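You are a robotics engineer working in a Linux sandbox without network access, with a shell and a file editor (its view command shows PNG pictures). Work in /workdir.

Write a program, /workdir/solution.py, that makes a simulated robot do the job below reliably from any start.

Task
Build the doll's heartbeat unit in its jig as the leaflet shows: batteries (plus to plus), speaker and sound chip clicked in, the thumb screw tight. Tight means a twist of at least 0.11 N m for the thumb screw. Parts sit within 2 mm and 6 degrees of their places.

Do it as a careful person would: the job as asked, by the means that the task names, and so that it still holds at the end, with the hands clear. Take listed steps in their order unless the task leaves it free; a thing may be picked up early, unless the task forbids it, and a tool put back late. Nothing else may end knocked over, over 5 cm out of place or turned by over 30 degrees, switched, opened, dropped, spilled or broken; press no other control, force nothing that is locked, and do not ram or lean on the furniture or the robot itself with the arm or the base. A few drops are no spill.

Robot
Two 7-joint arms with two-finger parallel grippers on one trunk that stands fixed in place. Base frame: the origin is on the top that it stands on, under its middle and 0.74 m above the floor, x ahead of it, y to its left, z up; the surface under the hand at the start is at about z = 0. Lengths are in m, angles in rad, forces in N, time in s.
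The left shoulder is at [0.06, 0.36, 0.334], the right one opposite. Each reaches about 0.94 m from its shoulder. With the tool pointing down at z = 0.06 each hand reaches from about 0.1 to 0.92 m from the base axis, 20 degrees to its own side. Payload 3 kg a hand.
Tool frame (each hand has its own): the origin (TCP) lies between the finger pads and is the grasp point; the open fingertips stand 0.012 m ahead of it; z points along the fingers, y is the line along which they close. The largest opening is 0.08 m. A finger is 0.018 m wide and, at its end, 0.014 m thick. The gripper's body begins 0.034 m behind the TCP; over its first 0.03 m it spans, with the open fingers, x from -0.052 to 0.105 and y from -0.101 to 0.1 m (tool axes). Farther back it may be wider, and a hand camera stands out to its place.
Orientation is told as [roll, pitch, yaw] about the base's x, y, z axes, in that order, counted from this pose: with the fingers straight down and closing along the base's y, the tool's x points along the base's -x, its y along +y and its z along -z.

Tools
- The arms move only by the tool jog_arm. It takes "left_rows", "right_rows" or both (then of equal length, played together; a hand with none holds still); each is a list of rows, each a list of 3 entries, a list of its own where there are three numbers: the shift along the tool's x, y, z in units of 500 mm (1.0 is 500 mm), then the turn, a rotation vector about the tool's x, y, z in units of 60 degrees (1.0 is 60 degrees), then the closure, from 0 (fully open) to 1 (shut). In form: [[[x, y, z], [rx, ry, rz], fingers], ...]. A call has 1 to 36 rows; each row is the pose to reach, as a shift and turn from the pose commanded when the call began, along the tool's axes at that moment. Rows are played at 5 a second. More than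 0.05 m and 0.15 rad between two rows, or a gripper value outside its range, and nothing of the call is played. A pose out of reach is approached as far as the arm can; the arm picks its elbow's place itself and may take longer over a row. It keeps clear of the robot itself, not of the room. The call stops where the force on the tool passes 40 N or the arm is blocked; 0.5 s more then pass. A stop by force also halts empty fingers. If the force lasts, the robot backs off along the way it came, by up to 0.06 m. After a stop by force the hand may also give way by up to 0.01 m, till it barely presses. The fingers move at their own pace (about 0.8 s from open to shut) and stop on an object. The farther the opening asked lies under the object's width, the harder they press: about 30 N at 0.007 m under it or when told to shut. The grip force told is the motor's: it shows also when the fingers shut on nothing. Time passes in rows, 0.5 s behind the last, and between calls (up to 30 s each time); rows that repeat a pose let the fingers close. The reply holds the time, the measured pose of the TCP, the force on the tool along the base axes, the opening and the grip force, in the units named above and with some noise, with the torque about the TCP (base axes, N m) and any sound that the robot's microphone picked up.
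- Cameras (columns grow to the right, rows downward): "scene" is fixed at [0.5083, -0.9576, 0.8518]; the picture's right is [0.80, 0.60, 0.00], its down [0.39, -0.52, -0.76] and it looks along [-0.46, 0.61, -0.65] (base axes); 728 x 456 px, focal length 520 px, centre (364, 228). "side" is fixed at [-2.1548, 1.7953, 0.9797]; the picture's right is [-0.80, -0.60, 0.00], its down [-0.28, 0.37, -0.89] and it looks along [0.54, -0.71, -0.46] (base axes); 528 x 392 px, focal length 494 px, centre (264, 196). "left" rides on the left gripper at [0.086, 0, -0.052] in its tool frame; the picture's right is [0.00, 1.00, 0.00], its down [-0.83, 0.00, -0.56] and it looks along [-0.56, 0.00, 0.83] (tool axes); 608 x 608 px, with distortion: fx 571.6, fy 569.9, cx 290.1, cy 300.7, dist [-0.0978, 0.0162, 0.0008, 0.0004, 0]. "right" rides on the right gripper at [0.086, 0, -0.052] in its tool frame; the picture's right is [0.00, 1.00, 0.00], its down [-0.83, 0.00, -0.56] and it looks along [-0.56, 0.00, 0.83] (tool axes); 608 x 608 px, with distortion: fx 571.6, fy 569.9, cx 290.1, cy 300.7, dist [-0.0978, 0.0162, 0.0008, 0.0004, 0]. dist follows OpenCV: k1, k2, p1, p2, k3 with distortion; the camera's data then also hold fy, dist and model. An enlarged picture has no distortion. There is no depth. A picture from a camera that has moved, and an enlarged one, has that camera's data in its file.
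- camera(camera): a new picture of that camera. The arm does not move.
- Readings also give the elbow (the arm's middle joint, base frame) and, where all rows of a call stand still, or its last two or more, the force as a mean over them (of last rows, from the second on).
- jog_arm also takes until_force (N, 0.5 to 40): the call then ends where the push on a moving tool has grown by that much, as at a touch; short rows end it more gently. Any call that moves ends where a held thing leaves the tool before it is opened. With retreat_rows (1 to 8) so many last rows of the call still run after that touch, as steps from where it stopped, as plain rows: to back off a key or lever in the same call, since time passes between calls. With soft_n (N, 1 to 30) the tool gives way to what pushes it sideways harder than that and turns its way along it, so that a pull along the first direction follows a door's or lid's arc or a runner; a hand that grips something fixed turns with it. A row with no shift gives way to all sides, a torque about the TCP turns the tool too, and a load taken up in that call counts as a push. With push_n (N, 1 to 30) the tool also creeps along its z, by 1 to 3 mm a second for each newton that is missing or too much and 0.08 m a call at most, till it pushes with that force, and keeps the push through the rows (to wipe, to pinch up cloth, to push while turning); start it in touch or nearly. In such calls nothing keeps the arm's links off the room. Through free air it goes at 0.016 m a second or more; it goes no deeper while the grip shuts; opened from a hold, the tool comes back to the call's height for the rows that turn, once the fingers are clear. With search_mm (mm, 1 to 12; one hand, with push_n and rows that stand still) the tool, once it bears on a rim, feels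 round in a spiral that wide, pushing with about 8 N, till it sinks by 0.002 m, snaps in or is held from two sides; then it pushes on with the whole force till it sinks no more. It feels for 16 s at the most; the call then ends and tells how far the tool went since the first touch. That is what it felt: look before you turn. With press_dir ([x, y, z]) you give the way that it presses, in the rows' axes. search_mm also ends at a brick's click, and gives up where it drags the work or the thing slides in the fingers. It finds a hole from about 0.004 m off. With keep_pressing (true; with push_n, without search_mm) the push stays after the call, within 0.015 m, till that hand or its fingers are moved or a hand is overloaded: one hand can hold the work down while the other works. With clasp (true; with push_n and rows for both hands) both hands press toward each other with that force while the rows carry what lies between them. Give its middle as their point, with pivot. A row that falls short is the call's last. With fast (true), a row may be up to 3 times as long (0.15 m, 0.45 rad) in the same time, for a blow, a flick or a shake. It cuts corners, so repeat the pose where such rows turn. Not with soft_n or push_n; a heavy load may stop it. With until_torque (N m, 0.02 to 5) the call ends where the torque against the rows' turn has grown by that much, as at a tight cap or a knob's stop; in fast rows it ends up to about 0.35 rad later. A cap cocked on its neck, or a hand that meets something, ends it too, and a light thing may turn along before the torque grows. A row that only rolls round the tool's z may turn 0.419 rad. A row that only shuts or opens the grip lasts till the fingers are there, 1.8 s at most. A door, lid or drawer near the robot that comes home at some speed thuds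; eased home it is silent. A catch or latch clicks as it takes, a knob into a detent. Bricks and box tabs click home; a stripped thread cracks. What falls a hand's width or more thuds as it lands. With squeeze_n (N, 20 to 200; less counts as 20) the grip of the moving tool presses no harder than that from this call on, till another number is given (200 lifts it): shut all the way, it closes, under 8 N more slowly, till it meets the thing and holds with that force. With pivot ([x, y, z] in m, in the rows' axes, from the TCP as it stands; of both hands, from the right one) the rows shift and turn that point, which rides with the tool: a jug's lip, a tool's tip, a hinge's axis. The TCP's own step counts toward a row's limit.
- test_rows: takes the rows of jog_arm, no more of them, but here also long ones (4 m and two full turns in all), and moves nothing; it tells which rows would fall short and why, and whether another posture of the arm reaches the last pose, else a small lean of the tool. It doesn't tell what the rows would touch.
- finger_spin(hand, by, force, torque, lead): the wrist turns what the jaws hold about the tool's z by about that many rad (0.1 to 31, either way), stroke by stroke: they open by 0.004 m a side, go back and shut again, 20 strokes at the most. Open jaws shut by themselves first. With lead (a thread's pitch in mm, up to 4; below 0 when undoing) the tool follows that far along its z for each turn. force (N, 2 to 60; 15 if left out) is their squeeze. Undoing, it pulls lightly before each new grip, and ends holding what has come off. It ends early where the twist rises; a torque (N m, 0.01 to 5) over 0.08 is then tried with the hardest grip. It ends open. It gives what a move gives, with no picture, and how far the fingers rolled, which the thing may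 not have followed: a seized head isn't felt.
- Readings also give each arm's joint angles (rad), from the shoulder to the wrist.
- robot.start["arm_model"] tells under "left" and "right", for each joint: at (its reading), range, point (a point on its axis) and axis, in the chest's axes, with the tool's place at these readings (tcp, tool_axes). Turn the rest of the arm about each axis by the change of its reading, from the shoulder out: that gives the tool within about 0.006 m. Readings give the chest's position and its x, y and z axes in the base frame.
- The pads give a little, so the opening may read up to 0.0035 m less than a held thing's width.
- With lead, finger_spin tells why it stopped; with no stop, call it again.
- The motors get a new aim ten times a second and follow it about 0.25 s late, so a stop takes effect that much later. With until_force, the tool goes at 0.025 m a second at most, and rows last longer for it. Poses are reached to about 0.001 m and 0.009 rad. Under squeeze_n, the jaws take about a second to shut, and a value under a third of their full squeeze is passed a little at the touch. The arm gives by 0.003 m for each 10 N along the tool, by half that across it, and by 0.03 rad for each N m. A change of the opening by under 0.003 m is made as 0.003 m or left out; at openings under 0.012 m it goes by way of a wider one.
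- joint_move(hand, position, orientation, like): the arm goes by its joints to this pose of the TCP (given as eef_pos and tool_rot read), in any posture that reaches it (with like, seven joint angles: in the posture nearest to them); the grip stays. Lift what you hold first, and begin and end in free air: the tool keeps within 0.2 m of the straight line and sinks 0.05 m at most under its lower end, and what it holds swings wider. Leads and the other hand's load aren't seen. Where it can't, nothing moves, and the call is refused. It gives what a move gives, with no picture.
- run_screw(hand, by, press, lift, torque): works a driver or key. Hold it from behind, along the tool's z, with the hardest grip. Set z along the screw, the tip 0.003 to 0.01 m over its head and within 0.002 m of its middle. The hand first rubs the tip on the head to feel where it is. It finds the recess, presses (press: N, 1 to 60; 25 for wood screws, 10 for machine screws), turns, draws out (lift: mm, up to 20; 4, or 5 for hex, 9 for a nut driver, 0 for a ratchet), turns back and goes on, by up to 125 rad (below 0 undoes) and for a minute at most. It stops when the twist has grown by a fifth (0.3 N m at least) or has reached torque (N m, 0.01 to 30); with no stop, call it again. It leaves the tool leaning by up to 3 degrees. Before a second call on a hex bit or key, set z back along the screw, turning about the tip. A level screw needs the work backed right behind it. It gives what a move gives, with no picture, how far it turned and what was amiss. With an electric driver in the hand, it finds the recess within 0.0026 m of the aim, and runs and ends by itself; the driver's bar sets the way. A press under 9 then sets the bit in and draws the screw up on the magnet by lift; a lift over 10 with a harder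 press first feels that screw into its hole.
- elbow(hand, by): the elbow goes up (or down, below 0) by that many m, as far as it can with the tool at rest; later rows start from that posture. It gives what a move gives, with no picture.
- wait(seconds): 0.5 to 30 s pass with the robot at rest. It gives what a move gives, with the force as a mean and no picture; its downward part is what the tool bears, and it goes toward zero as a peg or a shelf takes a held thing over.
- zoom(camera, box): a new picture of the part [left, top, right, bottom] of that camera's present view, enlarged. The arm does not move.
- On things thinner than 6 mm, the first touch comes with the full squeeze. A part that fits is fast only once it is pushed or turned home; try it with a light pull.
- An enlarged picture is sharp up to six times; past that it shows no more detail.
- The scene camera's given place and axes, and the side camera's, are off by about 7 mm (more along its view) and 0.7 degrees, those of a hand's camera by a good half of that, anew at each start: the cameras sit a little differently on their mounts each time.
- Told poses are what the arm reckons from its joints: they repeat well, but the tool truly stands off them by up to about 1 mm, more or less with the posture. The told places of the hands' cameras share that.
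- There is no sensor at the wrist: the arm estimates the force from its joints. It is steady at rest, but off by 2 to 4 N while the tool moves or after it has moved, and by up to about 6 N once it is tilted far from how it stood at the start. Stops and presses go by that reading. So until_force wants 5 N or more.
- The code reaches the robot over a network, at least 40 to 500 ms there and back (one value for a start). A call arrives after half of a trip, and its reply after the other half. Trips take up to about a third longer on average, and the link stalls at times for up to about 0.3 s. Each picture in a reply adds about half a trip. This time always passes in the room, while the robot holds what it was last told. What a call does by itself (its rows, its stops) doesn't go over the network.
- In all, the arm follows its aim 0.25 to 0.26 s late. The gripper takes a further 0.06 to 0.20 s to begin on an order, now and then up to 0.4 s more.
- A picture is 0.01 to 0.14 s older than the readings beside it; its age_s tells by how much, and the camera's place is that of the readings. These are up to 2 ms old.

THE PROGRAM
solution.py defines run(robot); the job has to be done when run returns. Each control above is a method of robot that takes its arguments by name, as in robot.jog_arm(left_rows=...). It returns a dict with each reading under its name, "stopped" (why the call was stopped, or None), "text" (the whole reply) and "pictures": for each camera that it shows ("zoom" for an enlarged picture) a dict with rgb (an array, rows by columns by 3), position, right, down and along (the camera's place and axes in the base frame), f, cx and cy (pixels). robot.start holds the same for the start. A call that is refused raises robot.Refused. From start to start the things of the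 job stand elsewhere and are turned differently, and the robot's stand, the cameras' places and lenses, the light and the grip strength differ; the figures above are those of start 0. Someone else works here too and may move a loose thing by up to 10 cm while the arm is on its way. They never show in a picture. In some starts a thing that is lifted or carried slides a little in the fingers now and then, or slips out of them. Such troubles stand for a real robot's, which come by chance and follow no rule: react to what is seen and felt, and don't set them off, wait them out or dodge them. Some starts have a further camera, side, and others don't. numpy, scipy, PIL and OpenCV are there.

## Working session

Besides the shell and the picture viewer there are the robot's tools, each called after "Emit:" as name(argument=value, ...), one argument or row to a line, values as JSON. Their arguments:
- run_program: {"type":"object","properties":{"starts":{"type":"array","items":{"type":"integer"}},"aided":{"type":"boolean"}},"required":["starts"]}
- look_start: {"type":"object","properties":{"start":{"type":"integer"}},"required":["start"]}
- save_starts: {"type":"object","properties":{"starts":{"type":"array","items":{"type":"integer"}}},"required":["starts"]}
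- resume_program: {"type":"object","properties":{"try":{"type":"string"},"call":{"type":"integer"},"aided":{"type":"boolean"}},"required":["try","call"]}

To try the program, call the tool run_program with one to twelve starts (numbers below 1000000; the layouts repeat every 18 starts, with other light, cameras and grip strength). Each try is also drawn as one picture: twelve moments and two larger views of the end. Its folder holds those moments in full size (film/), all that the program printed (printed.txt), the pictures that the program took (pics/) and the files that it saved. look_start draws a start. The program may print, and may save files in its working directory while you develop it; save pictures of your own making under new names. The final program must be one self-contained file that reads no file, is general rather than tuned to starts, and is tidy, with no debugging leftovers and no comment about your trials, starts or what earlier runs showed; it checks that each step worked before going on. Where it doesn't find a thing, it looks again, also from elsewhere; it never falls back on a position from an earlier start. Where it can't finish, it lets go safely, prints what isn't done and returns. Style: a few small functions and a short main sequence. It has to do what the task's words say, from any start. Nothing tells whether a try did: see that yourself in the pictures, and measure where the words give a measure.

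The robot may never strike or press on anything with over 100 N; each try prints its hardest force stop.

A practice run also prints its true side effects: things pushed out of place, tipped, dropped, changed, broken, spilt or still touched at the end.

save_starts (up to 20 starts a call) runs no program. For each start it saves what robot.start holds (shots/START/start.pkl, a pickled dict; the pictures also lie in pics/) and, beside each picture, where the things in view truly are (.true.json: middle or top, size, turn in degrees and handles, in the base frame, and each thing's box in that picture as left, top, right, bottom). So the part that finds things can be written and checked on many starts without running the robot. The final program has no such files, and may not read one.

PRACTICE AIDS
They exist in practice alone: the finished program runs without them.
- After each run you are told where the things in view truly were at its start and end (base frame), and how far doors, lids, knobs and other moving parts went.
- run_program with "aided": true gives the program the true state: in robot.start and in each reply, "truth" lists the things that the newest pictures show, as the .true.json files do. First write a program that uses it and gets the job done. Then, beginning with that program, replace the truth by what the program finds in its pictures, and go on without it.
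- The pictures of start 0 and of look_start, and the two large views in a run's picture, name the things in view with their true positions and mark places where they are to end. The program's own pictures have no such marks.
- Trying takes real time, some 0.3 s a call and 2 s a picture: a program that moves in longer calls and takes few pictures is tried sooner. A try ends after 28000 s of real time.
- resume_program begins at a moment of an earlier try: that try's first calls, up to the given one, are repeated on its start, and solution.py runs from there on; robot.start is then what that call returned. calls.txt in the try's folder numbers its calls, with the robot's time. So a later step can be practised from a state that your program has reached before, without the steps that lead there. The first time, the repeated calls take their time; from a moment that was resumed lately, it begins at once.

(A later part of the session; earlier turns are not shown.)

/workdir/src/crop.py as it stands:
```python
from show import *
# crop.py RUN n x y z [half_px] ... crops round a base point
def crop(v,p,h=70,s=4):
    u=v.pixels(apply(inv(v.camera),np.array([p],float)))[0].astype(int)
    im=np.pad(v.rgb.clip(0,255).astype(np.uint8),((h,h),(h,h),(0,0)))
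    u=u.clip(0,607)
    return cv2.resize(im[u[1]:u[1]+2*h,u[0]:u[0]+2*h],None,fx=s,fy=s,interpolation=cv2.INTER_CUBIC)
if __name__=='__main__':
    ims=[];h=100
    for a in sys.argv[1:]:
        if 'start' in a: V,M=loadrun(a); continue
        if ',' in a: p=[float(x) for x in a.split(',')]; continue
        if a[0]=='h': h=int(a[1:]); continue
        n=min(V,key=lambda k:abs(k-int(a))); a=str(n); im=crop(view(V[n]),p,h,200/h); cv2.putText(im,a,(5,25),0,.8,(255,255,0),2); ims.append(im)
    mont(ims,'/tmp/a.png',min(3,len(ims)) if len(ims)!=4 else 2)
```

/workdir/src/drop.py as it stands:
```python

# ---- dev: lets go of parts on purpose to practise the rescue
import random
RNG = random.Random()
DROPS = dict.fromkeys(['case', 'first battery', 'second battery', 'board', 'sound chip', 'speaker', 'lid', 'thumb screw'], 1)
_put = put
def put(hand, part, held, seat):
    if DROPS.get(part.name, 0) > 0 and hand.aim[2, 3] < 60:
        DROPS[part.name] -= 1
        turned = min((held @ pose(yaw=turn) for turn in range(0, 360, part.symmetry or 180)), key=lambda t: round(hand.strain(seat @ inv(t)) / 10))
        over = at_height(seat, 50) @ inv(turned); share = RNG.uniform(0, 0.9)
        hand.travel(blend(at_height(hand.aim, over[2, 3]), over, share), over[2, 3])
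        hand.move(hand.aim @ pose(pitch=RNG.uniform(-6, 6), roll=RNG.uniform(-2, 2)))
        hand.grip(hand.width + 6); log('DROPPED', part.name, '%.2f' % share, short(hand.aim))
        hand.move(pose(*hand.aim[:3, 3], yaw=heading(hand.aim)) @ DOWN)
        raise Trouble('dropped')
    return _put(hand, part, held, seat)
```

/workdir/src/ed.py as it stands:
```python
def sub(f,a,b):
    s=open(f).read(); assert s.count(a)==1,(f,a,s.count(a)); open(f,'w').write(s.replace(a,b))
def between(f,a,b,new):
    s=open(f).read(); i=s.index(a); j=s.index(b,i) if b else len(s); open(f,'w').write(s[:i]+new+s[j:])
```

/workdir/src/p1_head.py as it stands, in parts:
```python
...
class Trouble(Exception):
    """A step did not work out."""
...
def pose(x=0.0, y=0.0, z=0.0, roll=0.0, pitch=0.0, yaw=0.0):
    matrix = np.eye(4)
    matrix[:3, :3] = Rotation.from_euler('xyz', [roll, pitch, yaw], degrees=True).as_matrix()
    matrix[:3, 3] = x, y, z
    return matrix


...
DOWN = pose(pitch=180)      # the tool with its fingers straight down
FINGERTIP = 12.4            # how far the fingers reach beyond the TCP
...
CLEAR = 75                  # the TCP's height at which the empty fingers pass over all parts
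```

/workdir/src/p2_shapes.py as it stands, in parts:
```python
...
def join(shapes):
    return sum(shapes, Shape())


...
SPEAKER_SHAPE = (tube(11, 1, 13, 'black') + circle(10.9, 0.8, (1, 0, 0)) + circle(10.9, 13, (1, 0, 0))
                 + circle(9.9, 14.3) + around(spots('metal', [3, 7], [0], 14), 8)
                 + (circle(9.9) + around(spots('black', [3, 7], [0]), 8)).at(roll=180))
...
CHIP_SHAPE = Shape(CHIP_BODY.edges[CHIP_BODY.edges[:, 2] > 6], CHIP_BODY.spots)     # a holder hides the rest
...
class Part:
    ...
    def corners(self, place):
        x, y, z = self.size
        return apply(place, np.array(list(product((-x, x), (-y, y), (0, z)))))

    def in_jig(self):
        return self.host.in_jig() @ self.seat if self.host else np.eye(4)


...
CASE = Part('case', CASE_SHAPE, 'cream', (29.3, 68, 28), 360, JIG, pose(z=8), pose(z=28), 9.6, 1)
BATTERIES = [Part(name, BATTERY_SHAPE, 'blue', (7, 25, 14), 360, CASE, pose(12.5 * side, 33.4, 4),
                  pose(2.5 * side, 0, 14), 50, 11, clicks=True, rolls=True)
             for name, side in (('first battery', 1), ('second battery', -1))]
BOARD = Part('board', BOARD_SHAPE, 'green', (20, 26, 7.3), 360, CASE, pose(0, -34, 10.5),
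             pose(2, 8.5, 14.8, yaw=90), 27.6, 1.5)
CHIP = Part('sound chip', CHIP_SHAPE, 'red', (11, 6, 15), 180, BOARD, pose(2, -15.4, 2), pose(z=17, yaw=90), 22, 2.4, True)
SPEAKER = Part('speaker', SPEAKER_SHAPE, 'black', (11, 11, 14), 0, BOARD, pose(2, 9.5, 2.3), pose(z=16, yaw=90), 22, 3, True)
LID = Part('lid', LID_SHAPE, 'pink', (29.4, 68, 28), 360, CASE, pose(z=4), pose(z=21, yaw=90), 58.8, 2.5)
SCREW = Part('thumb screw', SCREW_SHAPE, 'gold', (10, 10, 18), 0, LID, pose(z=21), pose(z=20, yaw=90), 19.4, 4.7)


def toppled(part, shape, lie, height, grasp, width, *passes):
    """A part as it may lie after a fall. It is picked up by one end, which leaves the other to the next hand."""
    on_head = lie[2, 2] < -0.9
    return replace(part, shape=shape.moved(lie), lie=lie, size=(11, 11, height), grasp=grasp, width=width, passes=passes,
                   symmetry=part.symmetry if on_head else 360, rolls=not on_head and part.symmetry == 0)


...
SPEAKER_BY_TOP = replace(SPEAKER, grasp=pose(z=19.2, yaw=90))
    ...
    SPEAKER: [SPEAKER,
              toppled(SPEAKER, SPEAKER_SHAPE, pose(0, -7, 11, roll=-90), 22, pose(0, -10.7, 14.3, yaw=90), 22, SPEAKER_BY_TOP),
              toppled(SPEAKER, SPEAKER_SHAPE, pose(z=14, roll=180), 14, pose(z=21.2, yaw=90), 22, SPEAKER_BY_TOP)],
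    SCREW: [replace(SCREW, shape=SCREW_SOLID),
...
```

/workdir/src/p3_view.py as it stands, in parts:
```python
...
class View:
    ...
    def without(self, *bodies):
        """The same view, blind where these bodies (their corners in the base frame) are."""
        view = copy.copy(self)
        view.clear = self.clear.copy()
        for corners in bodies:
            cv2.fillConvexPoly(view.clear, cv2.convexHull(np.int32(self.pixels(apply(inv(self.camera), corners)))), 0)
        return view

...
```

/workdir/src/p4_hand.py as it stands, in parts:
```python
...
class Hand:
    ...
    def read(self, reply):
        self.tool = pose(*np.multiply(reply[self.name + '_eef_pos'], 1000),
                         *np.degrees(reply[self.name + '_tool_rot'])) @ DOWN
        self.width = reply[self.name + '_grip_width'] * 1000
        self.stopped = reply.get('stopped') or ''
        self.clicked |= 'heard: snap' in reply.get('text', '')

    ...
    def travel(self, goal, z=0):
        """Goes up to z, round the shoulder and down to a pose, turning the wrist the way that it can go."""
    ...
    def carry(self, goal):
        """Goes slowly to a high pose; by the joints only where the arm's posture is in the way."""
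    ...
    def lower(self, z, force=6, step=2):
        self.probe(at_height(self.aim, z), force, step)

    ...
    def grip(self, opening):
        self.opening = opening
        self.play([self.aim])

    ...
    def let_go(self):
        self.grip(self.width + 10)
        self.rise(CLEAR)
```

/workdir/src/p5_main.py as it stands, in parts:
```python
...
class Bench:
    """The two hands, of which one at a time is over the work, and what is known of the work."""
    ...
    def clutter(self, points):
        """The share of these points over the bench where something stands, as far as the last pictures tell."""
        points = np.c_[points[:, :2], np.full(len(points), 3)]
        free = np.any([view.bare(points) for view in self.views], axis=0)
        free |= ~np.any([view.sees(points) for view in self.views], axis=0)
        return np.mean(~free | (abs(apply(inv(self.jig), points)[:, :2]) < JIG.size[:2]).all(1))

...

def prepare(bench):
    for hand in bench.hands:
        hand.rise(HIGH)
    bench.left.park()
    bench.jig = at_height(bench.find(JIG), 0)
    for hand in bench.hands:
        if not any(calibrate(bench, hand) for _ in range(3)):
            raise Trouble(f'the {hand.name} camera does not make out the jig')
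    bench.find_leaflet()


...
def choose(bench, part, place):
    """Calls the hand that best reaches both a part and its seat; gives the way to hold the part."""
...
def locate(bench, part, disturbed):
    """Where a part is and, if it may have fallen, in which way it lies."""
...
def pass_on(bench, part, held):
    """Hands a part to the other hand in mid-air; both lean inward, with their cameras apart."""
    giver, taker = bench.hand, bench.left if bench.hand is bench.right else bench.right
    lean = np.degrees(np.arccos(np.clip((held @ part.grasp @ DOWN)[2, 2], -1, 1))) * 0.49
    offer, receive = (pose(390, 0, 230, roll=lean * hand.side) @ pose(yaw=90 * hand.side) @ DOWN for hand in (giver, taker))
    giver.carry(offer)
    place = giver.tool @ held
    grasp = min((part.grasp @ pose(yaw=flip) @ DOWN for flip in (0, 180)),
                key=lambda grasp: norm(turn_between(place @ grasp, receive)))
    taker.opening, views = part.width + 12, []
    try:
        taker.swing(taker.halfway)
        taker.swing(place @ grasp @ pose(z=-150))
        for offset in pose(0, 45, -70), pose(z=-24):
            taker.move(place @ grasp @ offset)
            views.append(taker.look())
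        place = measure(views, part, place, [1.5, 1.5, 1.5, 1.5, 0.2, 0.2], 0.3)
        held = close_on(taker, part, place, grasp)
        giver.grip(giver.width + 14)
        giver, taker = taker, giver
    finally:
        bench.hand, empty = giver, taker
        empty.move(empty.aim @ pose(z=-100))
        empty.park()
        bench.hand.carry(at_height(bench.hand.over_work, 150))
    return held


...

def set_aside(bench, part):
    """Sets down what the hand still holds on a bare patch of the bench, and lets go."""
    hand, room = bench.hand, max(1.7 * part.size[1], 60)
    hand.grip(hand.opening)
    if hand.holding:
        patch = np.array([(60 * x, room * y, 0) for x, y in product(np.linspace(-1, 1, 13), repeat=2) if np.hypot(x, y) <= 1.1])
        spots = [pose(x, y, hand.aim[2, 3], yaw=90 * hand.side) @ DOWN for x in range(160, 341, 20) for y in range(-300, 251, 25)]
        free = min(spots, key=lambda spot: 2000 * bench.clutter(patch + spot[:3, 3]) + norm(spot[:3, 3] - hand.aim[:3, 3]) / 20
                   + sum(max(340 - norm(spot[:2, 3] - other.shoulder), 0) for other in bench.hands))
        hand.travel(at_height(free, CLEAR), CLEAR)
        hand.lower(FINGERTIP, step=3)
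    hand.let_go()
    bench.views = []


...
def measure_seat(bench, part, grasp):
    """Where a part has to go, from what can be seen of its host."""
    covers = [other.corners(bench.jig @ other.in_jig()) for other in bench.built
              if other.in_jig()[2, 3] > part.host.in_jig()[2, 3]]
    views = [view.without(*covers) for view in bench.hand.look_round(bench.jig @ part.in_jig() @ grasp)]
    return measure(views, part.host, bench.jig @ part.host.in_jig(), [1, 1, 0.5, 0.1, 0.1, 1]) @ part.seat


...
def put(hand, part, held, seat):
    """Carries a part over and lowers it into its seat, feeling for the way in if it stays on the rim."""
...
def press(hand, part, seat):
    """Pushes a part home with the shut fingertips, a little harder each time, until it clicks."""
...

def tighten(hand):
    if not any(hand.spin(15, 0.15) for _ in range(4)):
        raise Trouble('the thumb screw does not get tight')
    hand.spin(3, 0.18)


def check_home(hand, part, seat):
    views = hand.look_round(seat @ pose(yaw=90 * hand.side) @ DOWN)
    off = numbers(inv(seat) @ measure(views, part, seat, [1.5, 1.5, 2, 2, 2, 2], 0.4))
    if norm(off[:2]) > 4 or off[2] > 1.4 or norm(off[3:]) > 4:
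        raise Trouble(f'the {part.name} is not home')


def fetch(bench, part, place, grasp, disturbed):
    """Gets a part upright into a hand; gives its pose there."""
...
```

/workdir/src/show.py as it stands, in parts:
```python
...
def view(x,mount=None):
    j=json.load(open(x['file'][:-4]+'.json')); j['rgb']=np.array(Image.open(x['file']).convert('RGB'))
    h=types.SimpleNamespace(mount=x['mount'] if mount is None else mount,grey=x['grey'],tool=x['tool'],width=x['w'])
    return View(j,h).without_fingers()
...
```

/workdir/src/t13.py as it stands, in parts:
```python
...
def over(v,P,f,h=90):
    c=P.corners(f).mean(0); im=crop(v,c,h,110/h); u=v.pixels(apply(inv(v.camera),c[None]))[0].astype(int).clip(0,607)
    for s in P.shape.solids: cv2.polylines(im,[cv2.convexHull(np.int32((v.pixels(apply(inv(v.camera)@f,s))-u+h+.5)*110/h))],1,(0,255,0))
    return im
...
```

View /workdir/runs/036_start117/film.png

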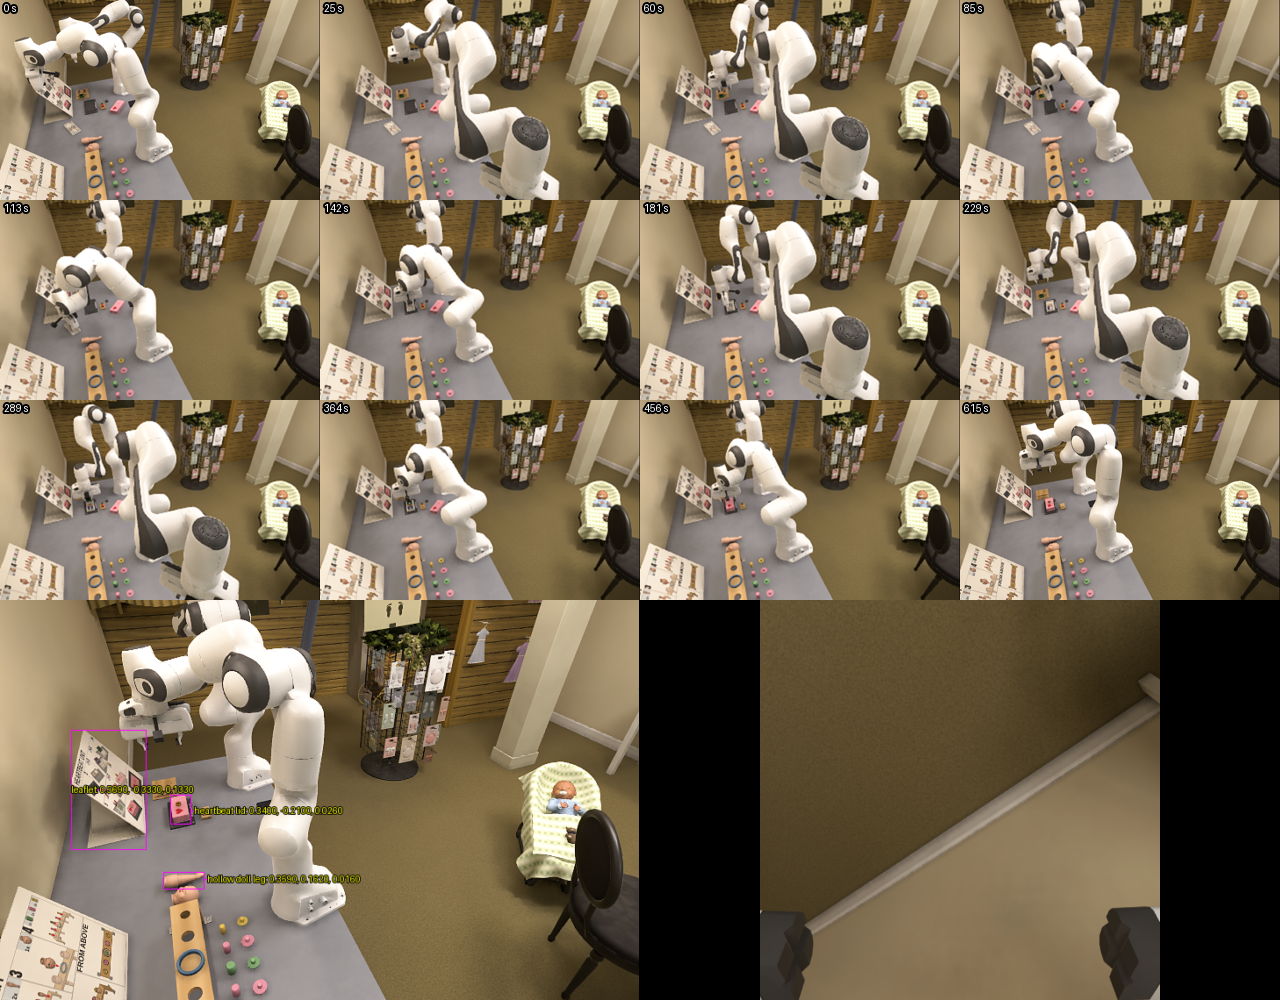

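```bash
cd /workdir/runs; sed -n '/---- case/,/TROUBLE/p' 036_start119/out.txt | tail -12 | cut -c1-150; sed -n '/ 152 TRY/,/TROUBLE/p' 035_start108/out.txt | tail -7| cut -c1-150;  sed -n '/ 191 TRY/,/TROUBLE/p' 035_start116/out.txt | tail -7| cut -c1-150; sed -n '57,66p' 036_start119/calls.txt | cut -c1-200
```

```text
 589 278 measure thumb screw [200.1 -36.3 6. 0.2 0.3 30. ] d[ 1.3 -0.2 -2.7 -0. 0.2 -0. ] L 0.76 0.74 (200 -37 6-24 y0 t0)
 592 280 probe 0.0 () at [199.8 -36.3 26. 0. -0. 120.1]  e[-0.3  0.1]
 593 281 close_on w 18.8 [0. 0. 0. 0. 0. 0.]
 596 283 measure thumb screw [290.8 -58.3 50.2 0. 0. 0.4] d[ 0. -0. 1.8 -0.1 0. 0. ] L 0.83 (291 -59 50-68 y-30 t0)
 596 283 check_hold slid 0.2 w 18.8
 600 285 probe 4.5 (6, 1.5) at [290.6 -58.7 56.3 -0. -0.1 90.4] touch e[-0.3  0. ]
 650 286 spin False (15, 0.15) [289.7 -59.7 53.2 0.3 -0.6 -50. ]
 715 287 spin True (15, 0.15) [290.2 -58.8 52.4 -1. -0.1 83.1]
 726 288 spin True (3, 0.18) [290.3 -58.9 52.2 -0.8 -0.1 78.2]
 736 294 measure thumb screw [289.9 -59.4 33.5 0.2 0.3 0.4] d[-1.1 -0.7 0.4 -0.1 0.3 0. ] L 0.56 0.74 (290 -60 33-51 y-82 t0)
 736 294 build_in DONE thumb screw
 739 295 END cpu 55
 298 156 probe 3.9 (6, 1.5) at [ 290.8 -59.8 37.9 0. -0.1 -179.7] touch e[ 0.1 -0.3]
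 302 159 probe 0.4 () at [ 290.3 -67.1 42.1 0. -0.1 -179.7]  e[-0.4 -0.5]
 305 160 probe 0.1 () at [ 290.6 -52.8 41.8 0. -0.1 -179.7]  e[-0.1 -0.2]
 311 163 probe -0.1 () at [298.3 -59.6 41.6 0.2 -0. -89.9]  e[ 0.6 -0. ]
 314 164 probe 0.1 () at [284.1 -59.9 41.8 0.2 -0. -89.9]  e[ 0.4 -0.3]
 314 165 nudge_in done
 324 171 TROUBLE in measure the case is not where it should be (305 -44 12-40 y2 t0)
 370 195 probe 3.6 (6, 1.5) at [ 289.1 -60.9 38.3 0.1 -0. -179.4] touch e[ 0.6 -0.3]
 375 198 probe 0.1 () at [ 288.7 -67.2 42.1 -0.1 -0.1 -179.4]  e[-0.3  0.3]
 377 199 probe -0.5 () at [ 289.5 -53.4 41.5 0. -0.1 -179.4]  e[0.7 0.1]
 384 202 probe 0.1 () at [295.6 -60.9 42.1 0.2 0.3 -90.1]  e[-0.3 -0.4]
 386 203 probe -0.2 () at [282.2 -60.7 41.8 0.3 0.2 -90.2]  e[ 0.3 -0.2]
 387 204 nudge_in done
 397 210 TROUBLE in measure the case is not where it should be (273 -75 12-40 y-8 t0)
57 123.9 s jog_arm
58 125.4 s jog_arm
59 126.7 s jog_arm
60 128.6 s jog_arm
61 131.0 s jog_arm
62 131.9 s jog_arm
63 135.5 s jog_arm
64 137.1 s jog_arm
65 139.6 s jog_arm
66 140.6 s jog_arm
```

```bash
cd /workdir/runs; grep -n -m1 -A16 -- '---- case' 036_start119/out.txt | tail -12 | cut -c1-150; cd ../src; OMP_NUM_THREADS=1 python crop.py 036_start119 290,-60,20 h260 55 74 76 035_start116 208 210 194
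```

```text
14- 112  53 close_on w 8.9 [0.3 0. 0.1 0. 0. 0. ]
15- 117  55 measure case [290.3 -60.4 50.3 0.1 0.5 0.5] d[0.1 0. 2.2 0.1 0.2 0.2] L 0.68 (290 -60 50-79 y0 t0)
16- 117  55 check_hold slid -0.2 w 8.9
17- 124  57 probe 4.7 (6, 1.5) at [ 290. -59.9 38.7 0. -0.1 -179.8] touch e[0.3 0.1]
18- 129  60 probe 0.3 () at [ 291.3 -65.7 41.9 0. -0.1 -179.8] touch e[1.1 0. ]
19- 131  61 probe 0.3 () at [ 290.9 -52.8 41.9 0. -0.1 -179.8]  e[0.7 0.2]
20- 137  64 probe -0.1 () at [297.2 -60.3 41.5 0. -0. -90.2]  e[ 0.  -0.3]
21- 140  65 probe 0.3 () at [283.8 -60. 41.9 0. -0. -90.2]  e[ 0.6 -0. ]
22- 146  68 probe -0.0 () at [ 290.5 -66.9 41.6 -0.1 0.4 -179.8]  e[0.3 0.1]
23- 148  69 probe 0.1 () at [ 290.6 -52.9 41.7 -0.1 -0.1 -179.8]  e[0.4 0.1]
24- 156  76 TROUBLE in measure the case is not where it should be (305 -46 12-40 y2 t0)
25- 187  95 find_leaflet [466.4 31.5 0. 0. 0. -2.8]
```

View /tmp/a.png

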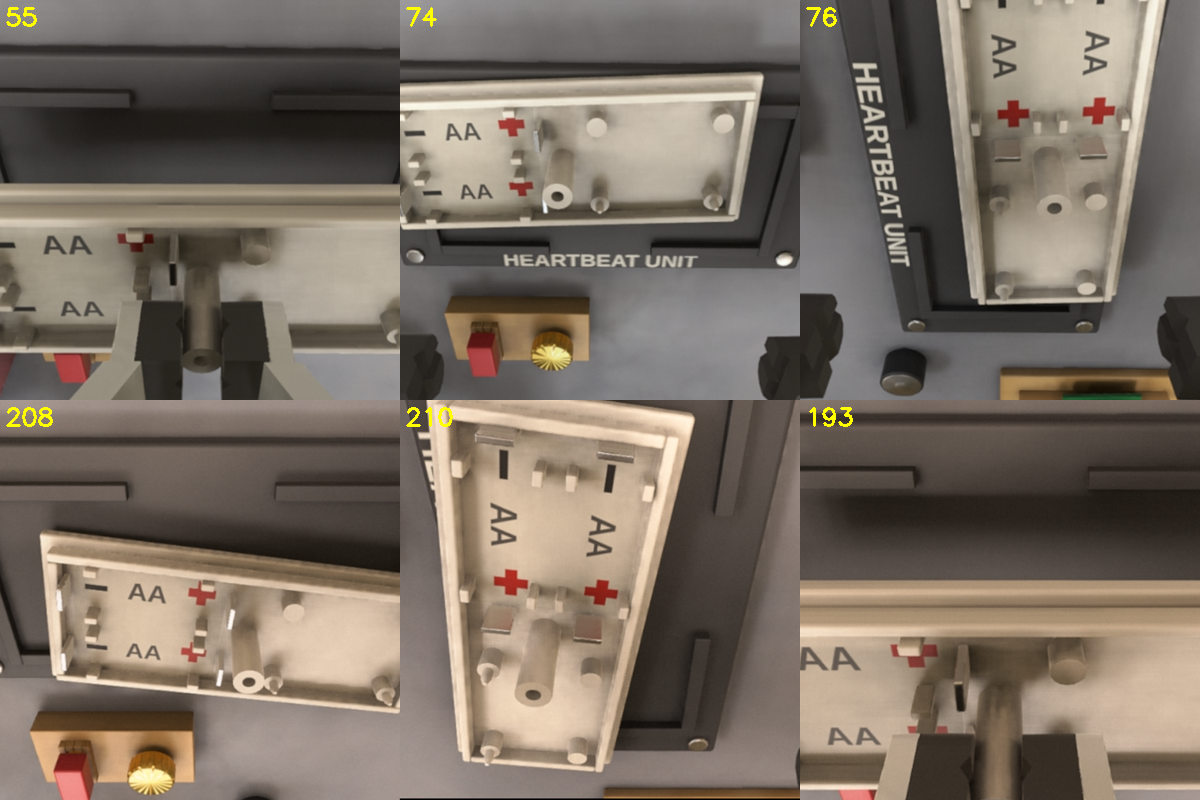

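```bash
cd /workdir/src; ./build; awk 'length>120{print FILENAME": "FNR": "length}' p1_head.py p2_shapes.py p3_view.py p4_hand.py p5_main.py; python - <<'E'
import ast,re,collections
s=open('/workdir/solution.py').read(); t=ast.parse(s)
names=collections.Counter(re.findall(r'[A-Za-z_]\w*',s))
for n in ast.walk(t):
    if isinstance(n,(ast.FunctionDef,ast.ClassDef)) and names[n.name]<2: print('unused',n.name)
    if isinstance(n,ast.FunctionDef):
        used={x.id for x in ast.walk(n) if isinstance(x,ast.Name) and isinstance(x.ctx,ast.Load)}
        for a in n.args.args:
            if a.arg not in used and a.arg!='self': print('arg',n.name,a.arg)
        for x in ast.walk(n):
            if isinstance(x,ast.Name) and isinstance(x.ctx,ast.Store) and x.id not in used and x.id!='_': print('var',n.name,x.id)
        if n.end_lineno-n.lineno>24: print('long',n.name,n.end_lineno-n.lineno)
for n in t.body:
    if isinstance(n,ast.Assign):
        for x in n.targets:
            if isinstance(x,ast.Name) and names[x.id]<2: print('unused',x.id)
for c in "bench dark black metal cream pink red orange gold brass green blue".split(): print(c,s.count("'%s'"%c),end='; ')
E
sed -n '/^def fetch/,$p' p5_main.py
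```

```text
1065 ../solution.py
p2_shapes.py: 176: 123
p2_shapes.py: 177: 125
p2_shapes.py: 185: 121
p2_shapes.py: 202: 127
p5_main.py: 168: 124
p5_main.py: 216: 128
p5_main.py: 217: 130
p5_main.py: 218: 127
long fit_edges 30
long pass_on 25
long build_in 25
unused run
unused __add__
bench 4; dark 4; black 5; metal 2; cream 5; pink 3; red 6; orange 2; gold 5; brass 5; green 4; blue 3; def fetch(bench, part, place, grasp, disturbed):
    """Gets a part upright into a hand; gives its pose there."""
    tool = place @ grasp
    seated = not part.passes and norm((place - bench.jig @ part.in_jig())[:2, 3]) < max(part.size[1] - 15, 3)
    crowded = bench.hand.intrusion(tool) > 0 or part.passes and bench.crowding(tool, part.width + 12) > 0.05
    if crowded or bench.times_tried(tool) and not seated:
        snatch(bench, part, place)
        raise Trouble(f'the {part.name} needs more room')
    bench.tried.append(tool)
    held = take(bench.hand, part, place, grasp, disturbed)
    bench.tried = []
    if part.passes:
        held = held @ part.lie
        for way in part.passes:
            held = pass_on(bench, way, held)
    return held


def build_in(bench, part):
    seat, bench.doubts, bench.tried = bench.jig @ part.in_jig(), [], []
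    for attempt in range(12):
        with suppress(Trouble):
            if attempt:
                set_aside(bench, part)
            way, place = locate(bench, part, attempt > 0)
            distance = norm((place - seat)[:2, 3])
            place, grasp = choose(bench, way, place)
            if distance > 80 and not way.passes or not attempt:
                seat = measure_seat(bench, part, grasp)
            held = fetch(bench, way, place, grasp, attempt > 0)
            bench.views = [view.without(way.corners(place)) for view in bench.views]
            if way is not SCREW or distance > 3:        # a screw that is in its hole stays there
                put(bench.hand, part if way.passes else way, held, seat)
            if part is SCREW:
                tighten(bench.hand)
            bench.hand.let_go()
            if part.clicks:
                press(bench.hand, part, seat)
            else:
                check_home(bench.hand, part, seat)
            bench.built.append(part)
            return
    set_aside(bench, part)
    raise Trouble(f'the {part.name} would not go in')


def run(robot):
    bench = Bench(robot)
    parts = [CASE, *BATTERIES, BOARD, CHIP, SPEAKER, LID, SCREW]
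    try:
        prepare(bench)
        for part in parts:
            build_in(bench, part)
    except (Trouble, robot.Refused) as trouble:
        print(f'Stopped, as {trouble}. Not built in:', ', '.join(p.name for p in parts if p not in bench.built))
    with suppress(Trouble, robot.Refused):
        bench.hand.carry(bench.hand.over_work)
```

```bash
cd /workdir/src; cat > /tmp/e.py <<'E'
import sys; sys.path.insert(0,'/workdir/src')
from ed import *
sub('p2_shapes.py','''CHIP = Part('sound chip', CHIP_SHAPE, 'red', (11, 6, 15), 180, BOARD, pose(2, -15.4, 2), pose(z=17, yaw=90), 22, 2.4, True)
SPEAKER = Part('speaker', SPEAKER_SHAPE, 'black', (11, 11, 14), 0, BOARD, pose(2, 9.5, 2.3), pose(z=16, yaw=90), 22, 3, True)
''','''CHIP = Part('sound chip', CHIP_SHAPE, 'red', (11, 6, 15), 180, BOARD, pose(2, -15.4, 2),
            pose(z=17, yaw=90), 22, 2.4, clicks=True)
SPEAKER = Part('speaker', SPEAKER_SHAPE, 'black', (11, 11, 14), 0, BOARD, pose(2, 9.5, 2.3),
               pose(z=16, yaw=90), 22, 3, clicks=True)
''')
sub('p2_shapes.py','''size=(11, 11, height), grasp=grasp, width=width, passes=passes,
                   symmetry=part.symmetry if on_head else 360, rolls=not on_head and part.symmetry == 0)''','''size=(11, 11, height), grasp=grasp, width=width,
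                   symmetry=part.symmetry if on_head else 360, rolls=not on_head and part.symmetry == 0, passes=passes)''')
sub('p2_shapes.py','''22, pose(0, -10.7, 14.3, yaw=90), 22, SPEAKER_BY_TOP),''','''22, pose(0, -10.7, 14.3, yaw=90), 22,
                      SPEAKER_BY_TOP),''')
sub('p5_main.py','''    offer, receive = (pose(390, 0, 230, roll=lean * hand.side) @ pose(yaw=90 * hand.side) @ DOWN for hand in (giver, taker))
''','''    offer, receive = (pose(390, 0, 230, roll=lean * hand.side) @ pose(yaw=90 * hand.side) @ DOWN
                      for hand in (giver, taker))
''')
between('p5_main.py',"def set_aside(bench, part):","    hand.let_go()\n    bench.views = []",'''def free_spot(bench, part):
    """A bare patch of the bench with room for a part, near the hand and in easy reach of both arms."""
    disc = np.array([point for point in product(np.linspace(-1, 1, 13), repeat=2) if norm(point) <= 1.1])
    patch = disc * [60, max(1.7 * part.size[1], 60)]

    def cost(spot):
        cramped = sum(max(340 - norm(spot - hand.shoulder), 0) for hand in bench.hands)
        return 2000 * bench.clutter(patch + spot) + norm(spot - bench.hand.aim[:2, 3]) / 20 + cramped

    return min(np.array(list(product(range(160, 341, 20), range(-300, 251, 25)))), key=cost)


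def set_aside(bench, part):
    """Sets down what the hand still holds, and lets go."""
    hand = bench.hand
    hand.grip(hand.opening)
    if hand.holding:
        hand.travel(pose(*free_spot(bench, part), CLEAR, yaw=90 * hand.side) @ DOWN, CLEAR)
        hand.lower(FINGERTIP, step=3)
''')
sub('p5_main.py',"def tighten(hand):\n","def tighten(hand):\n    \"\"\"Runs the thumb screw down until it resists with more than the 0.11 N m that count as tight.\"\"\"\n")
sub('p5_main.py',"def check_home(hand, part, seat):\n","def check_home(hand, part, seat):\n    \"\"\"Looks from two sides whether a part that does not click sits level in its seat.\"\"\"\n")
sub('p5_main.py',"def prepare(bench):\n","def prepare(bench):\n    \"\"\"Finds the jig and the leaflet, and calibrates both cameras.\"\"\"\n")
sub('p5_main.py','''    """Gets a part upright into a hand; gives its pose there."""''','''    """Gets a part upright into a hand and gives its pose there; one that is hemmed in is first moved clear."""''')
between('p5_main.py',"def build_in(bench, part):",None,'''def fasten(hand, part, seat):
    """Lets go of a part in its seat, makes it fast and checks that it is home."""
    if part is SCREW:
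        tighten(hand)
    hand.let_go()
    if part.clicks:
        press(hand, part, seat)
    else:
        check_home(hand, part, seat)


def build_in(bench, part):
    """Builds one part in; after any trouble it looks for the part anew and starts over."""
    seat, bench.doubts, bench.tried = bench.jig @ part.in_jig(), [], []
    for attempt in range(12):
        with suppress(Trouble):
            if attempt:
                set_aside(bench, part)
            way, place = locate(bench, part, attempt > 0)
            distance = norm((place - seat)[:2, 3])
            place, grasp = choose(bench, way, place)
            if distance > 80 and not way.passes or not attempt:
                seat = measure_seat(bench, part, grasp)
            held = fetch(bench, way, place, grasp, attempt > 0)
            bench.views = [view.without(way.corners(place)) for view in bench.views]
            if way is not SCREW or distance > 3:        # a screw that is in its hole stays there
                put(bench.hand, part, held, seat)
            fasten(bench.hand, part, seat)
            bench.built.append(part)
            return
    raise Trouble(f'the {part.name} would not go in')


def run(robot):
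    bench = Bench(robot)
    parts = [CASE, *BATTERIES, BOARD, CHIP, SPEAKER, LID, SCREW]
    try:
        prepare(bench)
        for part in parts:
            build_in(bench, part)
    except (Trouble, robot.Refused) as trouble:
        remaining = parts[len(bench.built):]
        print(f'Stopped, as {trouble}. Not built in:', ', '.join(part.name for part in remaining))
        with suppress(Trouble, robot.Refused):
            set_aside(bench, remaining[0])
    with suppress(Trouble, robot.Refused):
        bench.hand.carry(bench.hand.over_work)
''')
E
python /tmp/e.py; awk 'length>120{print FILENAME": "FNR": "length}' p1_head.py p2_shapes.py p3_view.py p4_hand.py p5_main.py; ./build hook.py drop.py
```

```text
1185 ../solution.py
```

Emit:
run_program(
  starts=[0,7,9,16,131,136],
  aided=true,
)

```text
start 0: the program ran to its end; ended at 2029 s after 831 calls; force stops 3, the hardest at 140 N; side effects: none; picture: runs/037_start0/film.png
truly, at the start (base frame, m): heartbeat case middle [0.322, 0.143, 0.014], turned -84.0 degrees; circuit board middle [0.33, -0.216, 0.018], turned -89.0 degrees; heartbeat lid middle [0.123, 0.014, 0.014], turned -109.0 degrees; battery middle [0.318, -0.305, 0.013], turned -90.0 degrees; battery middle [0.362, -0.305, 0.013], turned -90.0 degrees; speaker middle [0.187, -0.175, 0.007], turned -63.0 degrees; sound chip middle [0.2, -0.004, 0.019], turned -90.0 degrees; thumb screw middle [0.2, -0.037, 0.015], turned -90.0 degrees; leaflet middle [0.559, -0.155, 0.133], turned -91.0 degrees; hollow doll leg middle [0.309, 0.312, 0.016], turned -90.0 degrees
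truly, at the end (base frame, m): heartbeat case middle [0.29, -0.06, 0.022], turned -90.0 degrees; heartbeat lid middle [0.29, -0.06, 0.026], turned -91.0 degrees; thumb screw middle [0.29, -0.06, 0.042], turned 87.0 degrees; leaflet middle [0.559, -0.155, 0.133], turned -91.0 degrees

start 7: the program ran to its end; ended at 2352 s after 926 calls; force stops 0; side effects: none; picture: runs/037_start7/film.png
truly, at the start (base frame, m): heartbeat case middle [0.342, 0.142, 0.014], turned -90.0 degrees; circuit board middle [0.342, -0.223, 0.018], turned -92.0 degrees; heartbeat lid middle [0.213, 0.128, 0.014], turned -66.0 degrees; battery middle [0.318, -0.305, 0.013], turned -90.0 degrees; battery middle [0.362, -0.305, 0.013], turned -90.0 degrees; speaker middle [0.215, -0.083, 0.007], turned -85.0 degrees; sound chip middle [0.2, -0.004, 0.019], turned -90.0 degrees; thumb screw middle [0.2, -0.037, 0.015], turned -90.0 degrees; leaflet middle [0.551, -0.046, 0.133], turned -87.0 degrees; hollow doll leg middle [0.309, 0.312, 0.016], turned -90.0 degrees
truly, at the end (base frame, m): heartbeat case middle [0.29, -0.06, 0.022], turned -90.0 degrees; heartbeat lid middle [0.29, -0.059, 0.026], turned -90.0 degrees; thumb screw middle [0.29, -0.06, 0.042], turned -109.0 degrees; leaflet middle [0.553, -0.049, 0.133], turned -88.0 degrees

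start 9: the program ran to its end; ended at 1049 s after 523 calls; force stops 0; side effects: none; picture: runs/037_start9/film.png
truly, at the start (base frame, m): heartbeat case middle [0.477, -0.01, 0.014], turned -65.0 degrees; circuit board middle [0.395, -0.372, 0.018], turned -89.0 degrees; heartbeat lid middle [0.143, -0.114, 0.014], turned -128.0 degrees; battery middle [0.368, -0.455, 0.013], turned -90.0 degrees; battery middle [0.412, -0.455, 0.013], turned -90.0 degrees; leaflet middle [0.569, -0.333, 0.133], turned -89.0 degrees; hollow doll leg middle [0.359, 0.162, 0.016], turned -90.0 degrees
truly, at the end (base frame, m): heartbeat case middle [0.34, -0.21, 0.022], turned -90.0 degrees; circuit board middle [0.396, -0.377, 0.018], turned -89.0 degrees; heartbeat lid middle [0.143, -0.114, 0.014], turned -128.0 degrees; battery middle [0.353, -0.177, 0.019], turned -90.0 degrees; battery middle [0.16, -0.276, 0.007], turned -111.0 degrees; speaker middle [0.211, -0.231, 0.007], turned -67.0 degrees; sound chip middle [0.25, -0.154, 0.019], turned -90.0 degrees; thumb screw middle [0.25, -0.187, 0.015], turned -90.0 degrees; leaflet middle [0.569, -0.333, 0.133], turned -89.0 degrees
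Stopped, as the second battery would not go in. Not built in: second battery, board, sound chip, speaker, lid, thumb screw

start 16: the program ran to its end; ended at 2495 s after 1192 calls; force stops 0; side effects: none; picture: runs/037_start16/film.png
truly, at the start (base frame, m): heartbeat case middle [0.345, 0.143, 0.014], turned -82.0 degrees; circuit board middle [0.331, -0.22, 0.018], turned -93.0 degrees; heartbeat lid middle [0.185, 0.111, 0.014], turned -95.0 degrees; battery middle [0.318, -0.305, 0.013], turned -90.0 degrees; battery middle [0.362, -0.305, 0.013], turned -90.0 degrees; speaker middle [0.192, -0.089, 0.007], turned -82.0 degrees; sound chip middle [0.2, -0.004, 0.019], turned -90.0 degrees; thumb screw middle [0.2, -0.037, 0.015], turned -90.0 degrees; leaflet middle [0.543, -0.177, 0.133], turned -92.0 degrees; hollow doll leg middle [0.309, 0.312, 0.016], turned -90.0 degrees; hollow doll head middle [0.31, 0.395, 0.031], turned -90.0 degrees
truly, at the end (base frame, m): heartbeat case middle [0.29, -0.06, 0.022], turned -90.0 degrees; circuit board middle [0.291, -0.093, 0.022], turned -90.0 degrees; heartbeat lid middle [0.301, 0.15, 0.014], turned 90.0 degrees; battery middle [0.278, -0.026, 0.019], turned -90.0 degrees; battery middle [0.303, -0.026, 0.019], turned -90.0 degrees; speaker middle [0.293, -0.084, 0.028], turned -73.0 degrees; sound chip middle [0.293, -0.109, 0.028], turned 90.0 degrees; thumb screw middle [0.2, -0.038, 0.015], turned -89.0 degrees; leaflet middle [0.543, -0.177, 0.133], turned -92.0 degrees
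Stopped, as the lid would not go in. Not built in: lid, thumb screw

start 131: the program ran to its end; ended at 1395 s after 649 calls; force stops 0; side effects: none; picture: runs/037_start131/film.png
truly, at the start (base frame, m): heartbeat case middle [0.368, 0.128, 0.014], turned -96.0 degrees; circuit board middle [0.34, -0.22, 0.018], turned -90.0 degrees; heartbeat lid middle [0.217, 0.145, 0.014], turned -92.0 degrees; battery middle [0.318, -0.305, 0.013], turned -90.0 degrees; battery middle [0.362, -0.305, 0.013], turned -90.0 degrees; speaker middle [0.178, -0.097, 0.007], turned -99.0 degrees; sound chip middle [0.2, -0.004, 0.019], turned -90.0 degrees; thumb screw middle [0.2, -0.037, 0.015], turned -90.0 degrees; leaflet middle [0.554, -0.021, 0.133], turned -85.0 degrees; hollow doll leg middle [0.309, 0.312, 0.016], turned -90.0 degrees; hollow doll head middle [0.31, 0.395, 0.031], turned -90.0 degrees
truly, at the end (base frame, m): heartbeat case middle [0.29, -0.06, 0.022], turned -90.0 degrees; circuit board middle [0.34, -0.22, 0.018], turned -91.0 degrees; heartbeat lid middle [0.217, 0.145, 0.014], turned -92.0 degrees; battery middle [0.322, 0.103, 0.007], turned -90.0 degrees; battery middle [0.302, -0.027, 0.019], turned -90.0 degrees; speaker middle [0.178, -0.097, 0.007], turned -99.0 degrees; sound chip middle [0.2, -0.004, 0.019], turned -90.0 degrees; thumb screw middle [0.2, -0.037, 0.015], turned -90.0 degrees; leaflet middle [0.554, -0.021, 0.133], turned -85.0 degrees
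Stopped, as the second battery would not go in. Not built in: second battery, board, sound chip, speaker, lid, thumb screw

start 136: the program ran to its end; ended at 2448 s after 1049 calls; force stops 1, the hardest at 49 N; side effects: none; picture: runs/037_start136/film.png
truly, at the start (base frame, m): heartbeat case middle [0.343, 0.144, 0.014], turned -116.0 degrees; circuit board middle [0.34, -0.22, 0.018], turned -90.0 degrees; heartbeat lid middle [0.159, 0.133, 0.014], turned -95.0 degrees; battery middle [0.318, -0.305, 0.013], turned -90.0 degrees; battery middle [0.362, -0.305, 0.013], turned -90.0 degrees; speaker middle [0.189, -0.144, 0.007], turned -63.0 degrees; leaflet middle [0.554, 0.079, 0.133], turned -92.0 degrees; hollow doll leg middle [0.309, 0.312, 0.016], turned -90.0 degrees; hollow doll head middle [0.31, 0.395, 0.031], turned -90.0 degrees
truly, at the end (base frame, m): heartbeat case middle [0.29, -0.06, 0.022], turned -90.0 degrees; circuit board middle [0.291, -0.094, 0.022], turned -90.0 degrees; heartbeat lid middle [0.341, 0.151, 0.014], turned -90.0 degrees; battery middle [0.278, -0.026, 0.019], turned -90.0 degrees; battery middle [0.303, -0.026, 0.019], turned -90.0 degrees; speaker middle [0.293, -0.085, 0.028], turned 17.0 degrees; sound chip middle [0.293, -0.11, 0.028], turned 90.0 degrees; thumb screw middle [0.2, -0.037, 0.015], turned -90.0 degrees; leaflet middle [0.554, 0.079, 0.133], turned -92.0 degrees
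Stopped, as the lid would not go in. Not built in: lid, thumb screw
```

```bash
cd /workdir/runs; grep -B7 -A1 'STOP' 037_start0/out.txt | grep -v 'spot \|find_leaflet' | cut -c1-200 | head -40; echo; grep -B4 'STOP' 037_start136/out.txt | cut -c1-200 | head -14
```

```text
 874 407 choose ---- sound chip [200.8 -3.5 13.5 0. 0. 0.2] [ 0. 0. 17. 0. -0. 90.]
 886 413 tell_lie sound chip [200.5 -3.9 12.7 1. 1. 179.7] L 0.95 0.96 0.96 (200 -4 12-27 y0 t0)
 886 413 choose ---- sound chip [200.5 -3.9 12.7 -1. -1. -0.3] [ 0. 0. 17. 0. -0. 90.]
 895 417 measure board [290.8 -93.1 18.1 -0. 0. -0.3] d[ 1.1 0.9 -0.1 -0. 0. -0.3] L 0.81 0.78 (290 -94 19-26 y0 t0)
 904 419 probe 11.5 (6, 3) at [198.7 -1.7 24.9 0. 0.1 129.7] touch e[ 0.4 -0.3]
 905 420 snatch right w 27.8 [198.7 -1.7 25. 0. 0.1 129.8]
 905 420 TROUBLE in fetch the sound chip needs more room (200 -4 12-27 y0 t0)
 907 422    STOP jog_arm stopped in row 3 (right hand): the force on the tool passed its limit at 62 N (the readings are from after the stop); the commanded pose is now the me
 907 422 TROUBLE in move the right arm did not get through
 909 424    STOP jog_arm stopped in row 3 (right hand): the force on the tool passed its limit at 56 N (the readings are from after the stop); the commanded pose is now the me
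 909 424 TROUBLE in move the right arm did not get through
 911 426    STOP jog_arm stopped in row 3 (right hand): the force on the tool passed its limit at 140 N (the readings are from after the stop); the commanded pose is now the m
 911 426 TROUBLE in move the right arm did not get through
--
 973 452 tell_lie sound chip [280.9 96.7 0.5 -1. 1.5 89.7] L 0.96 0.97 0.91 (280 97 0-15 y-90 t0)
 973 452 choose ---- sound chip [280.9 96.7 0.5 -1. 1.5 89.7] [ 0. 0. 17. 0. -0. 90.]
 982 456 measure board [290.7 -93. 18.3 -0. 0. 0. ] d[ 1. 1. 0.1 -0. 0. 0.1] L 0.84 0.79 (290 -94 19-26 y0 t0)
 986 458 measure sound chip [280.7 95.5 3.7 0. 0.1 90. ] d[-1.2 0.2 3.3 0. 0.1 0.3] L 0.96 (280 97 0-15 y-90 t0)
 990 460 measure sound chip [281.5 97.2 0.4 -2.6 0.2 88.9] d[ 1.6 -0.8 -3.3 -2.6 0.1 -1.1] L 0.95 0.72 (280 97 0-15 y-90 t0)
 994 462 probe -0.4 () at [281.4 97.1 17. 0. 0.1 178.9]  e[-0.1  0.1]
 995 463 close_on w 21.5 [-0.1 0. -0.2 0. 0. 0. ]
 997 464    STOP jog_arm stopped in row 5 (right hand): the held thing left the tool; the commanded pose is now the measured one
 997 464 TROUBLE in move the right arm did not get through
--
1630 725 choose ---- thumb screw [281.6 96.7 -0.8 0. 0. -2.3] [ 0. 0. 20. 0. -0. 90.]
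1642 731 tell_lie thumb screw@50 [281.5 96.9 -0.3 0. 0. 67.3] L 0.88 0.89 0.85 (282 96 -8-22 y-32 t50)
1642 731 choose ---- thumb screw [281.5 96.9 -0.3 0. 0. 67.3] [ 0. 7.5 19.5 0. -0. -90. ]
1653 733 measure thumb screw@50 [281.5 97.7 -1.3 -0.8 0. 65.3] d[ 0.7 0.4 -1. -0.8 0. -1.9] L 0.94 (282 96 -8-22 y-32 t50)
1657 735 measure thumb screw@50 [281.1 97.1 -0. -0.7 0. 65.3] d[-0.7 0. 1.2 0.1 0. -0. ] L 0.93 0.75 (282 96 -8-22 y-32 t50)
1662 737 probe 0.3 () at [274.3 100.3 19.8 0.2 -0.3 -24.8]  e[-0.1 -0.1]
1663 738 close_on w 18.5 [0.1 0. 0.3 0. 0. 0. ]
1664 739    STOP jog_arm stopped in row 4 (right hand): the held thing left the tool; the commanded pose is now the measured one
1664 739 TROUBLE in move the right arm did not get through
--
1727 758 move off [-0.8  0.3  1.3]
1735 763 tell_lie thumb screw@90 [238.8 111.9 -0.4 0. 0. 53.6] L 0.83 0.90 0.88 (241 109 -4-24 y-36 t90)
1735 763 choose ---- thumb screw [238.8 111.9 -0.4 0. 0. 53.6] [ 0. -16.5 13.8 0. -0. 90. ]
1747 765 measure thumb screw@90 [238.9 112. -0.5 0.7 -0. 55.8] d[ 0.2 0. -0.1 0.7 -0. 2.2] L 0.87 (241 109 -4-24 y-36 t90)
1751 767 measure thumb screw@90 [238.4 112.2 -0.4 2. -0. 56.7] d[-0.1 0.5 0. 1.2 0. 0.9] L 0.89 0.91 (241 109 -4-24 y-36 t90)
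1756 769 probe -0.1 () at [251.3 103.4 13.3 0. -0.2 146.7]  e[-0.8  0. ]

 128  48 measure case [343.3 144.1 0.1 -0.1 0.1 -25.8] d[-0.2 -0.3 0.1 -0.1 0.1 -0.4] L 0.93 (343 144 0-28 y-26 t0)
 133  50 measure case [343.2 144. -0.1 -0.2 -0. -25.8] d[ 0. -0.2 -0.1 -0.1 -0.1 -0. ] L 0.93 0.88 (343 144 0-28 y-26 t0)
 138  52 probe 0.2 () at [343.6 144.2 28.1 0. -0.1 -25.7]  e[0.2 0.1]
 139  53 close_on w 8.6 [0.1 0. 0.3 0. 0. 0. ]
 143  54    STOP jog_arm stopped in row 15 (left hand): the held thing left the tool; the commanded pose is now the measured one
--
1542 628 find lid [264.2 -1.3 13.4 0. 0. -8.6] (267 -6 1-68 y-8 t16)
1552 629 move off [-1.7  1.   0.2]
1553 630 choose ---- lid [264.2 -1.3 13.4 0. 0. -8.6] [ 0. 0. 21. 0. -0. 90.]
1557 632 measure lid [255.4 -0.5 7.1 0.2 0. -14.3] d[-8.9 -0.5 -6.3 0.2 0. -5.7] L 0.62 (267 -6 1-68 y-8 t16)
1563 634    STOP jog_arm stopped in row 2 (right hand): the force on the tool passed its limit at 49 N (the readings are from after the stop); the commanded pose is now the me
--
2132 901 measure lid [290.2 -60.8 48.1 -0.8 0.2 -0. ] d[-0. 0.3 0.5 -0.9 -0. -0.1] L 0.72 (290 -62 53-82 y-180 t180)
2132 901 check_hold slid 1.5 w 58.6
```

```bash
cd /workdir/runs; f() { grep -v 'spot \|find_leaflet\|move off\|choose\|measure case' | sed 's/; the commanded.*//; s/TROUBLE in //; s/  */ /g; s/second battery/bat/g; s/sound chip/chip/g' | cut -c1-${1:-150}; }; sed -n '/DONE board/,/ 419 /p' 037_start0/out.txt | f | head -14; echo == 9; sed -n '/DROPPED second/,$p' 037_start9/out.txt | sed 's/(353 -17[0-9] [^)]*)//' | f 135 | head -24
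```

```text
 807 377 build_in DONE board
 807 377 find chip [201. -3.9 13.3 0. 0. -0.1] (200 -4 12-27 y0 t0)
 817 381 measure board [290.5 -93. 18.4 -0. 0. -0.4] d[ 0.8 1. 0.2 -0. 0. -0.4] L 0.83 0.77 (290 -94 19-26 y0 t0)
 822 383 measure chip [198.4 -2.8 9.8 -0.1 -0.2 -0.5] d[-2.6 1.1 -3.5 -0.1 -0.2 -0.4] L 0.94 (200 -4 12-27 y0 t0)
 826 385 measure chip [200.1 -3. 12. -0.5 -0.5 -0.3] d[ 1.6 -0.1 2.2 -0.3 -0.3 0.2] L 0.93 0.96 (200 -4 12-27 y0 t0)
 830 387 probe -0.7 () at [199.9 -3.2 28.3 -0.1 -0.1 89.6] e[-0. -0.]
 832 389 close_on the fingers missed the chip (200 -4 12-27 y0 t0)
 856 405 find chip [200.8 -3.5 13.5 0. 0. 0.2] (200 -4 12-27 y0 t0)
 886 413 tell_lie chip [200.5 -3.9 12.7 1. 1. 179.7] L 0.95 0.96 0.96 (200 -4 12-27 y0 t0)
 895 417 measure board [290.8 -93.1 18.1 -0. 0. -0.3] d[ 1.1 0.9 -0.1 -0. 0. -0.3] L 0.81 0.78 (290 -94 19-26 y0 t0)
 904 419 probe 11.5 (6, 3) at [198.7 -1.7 24.9 0. 0.1 129.7] touch e[ 0.4 -0.3]
== 9
```

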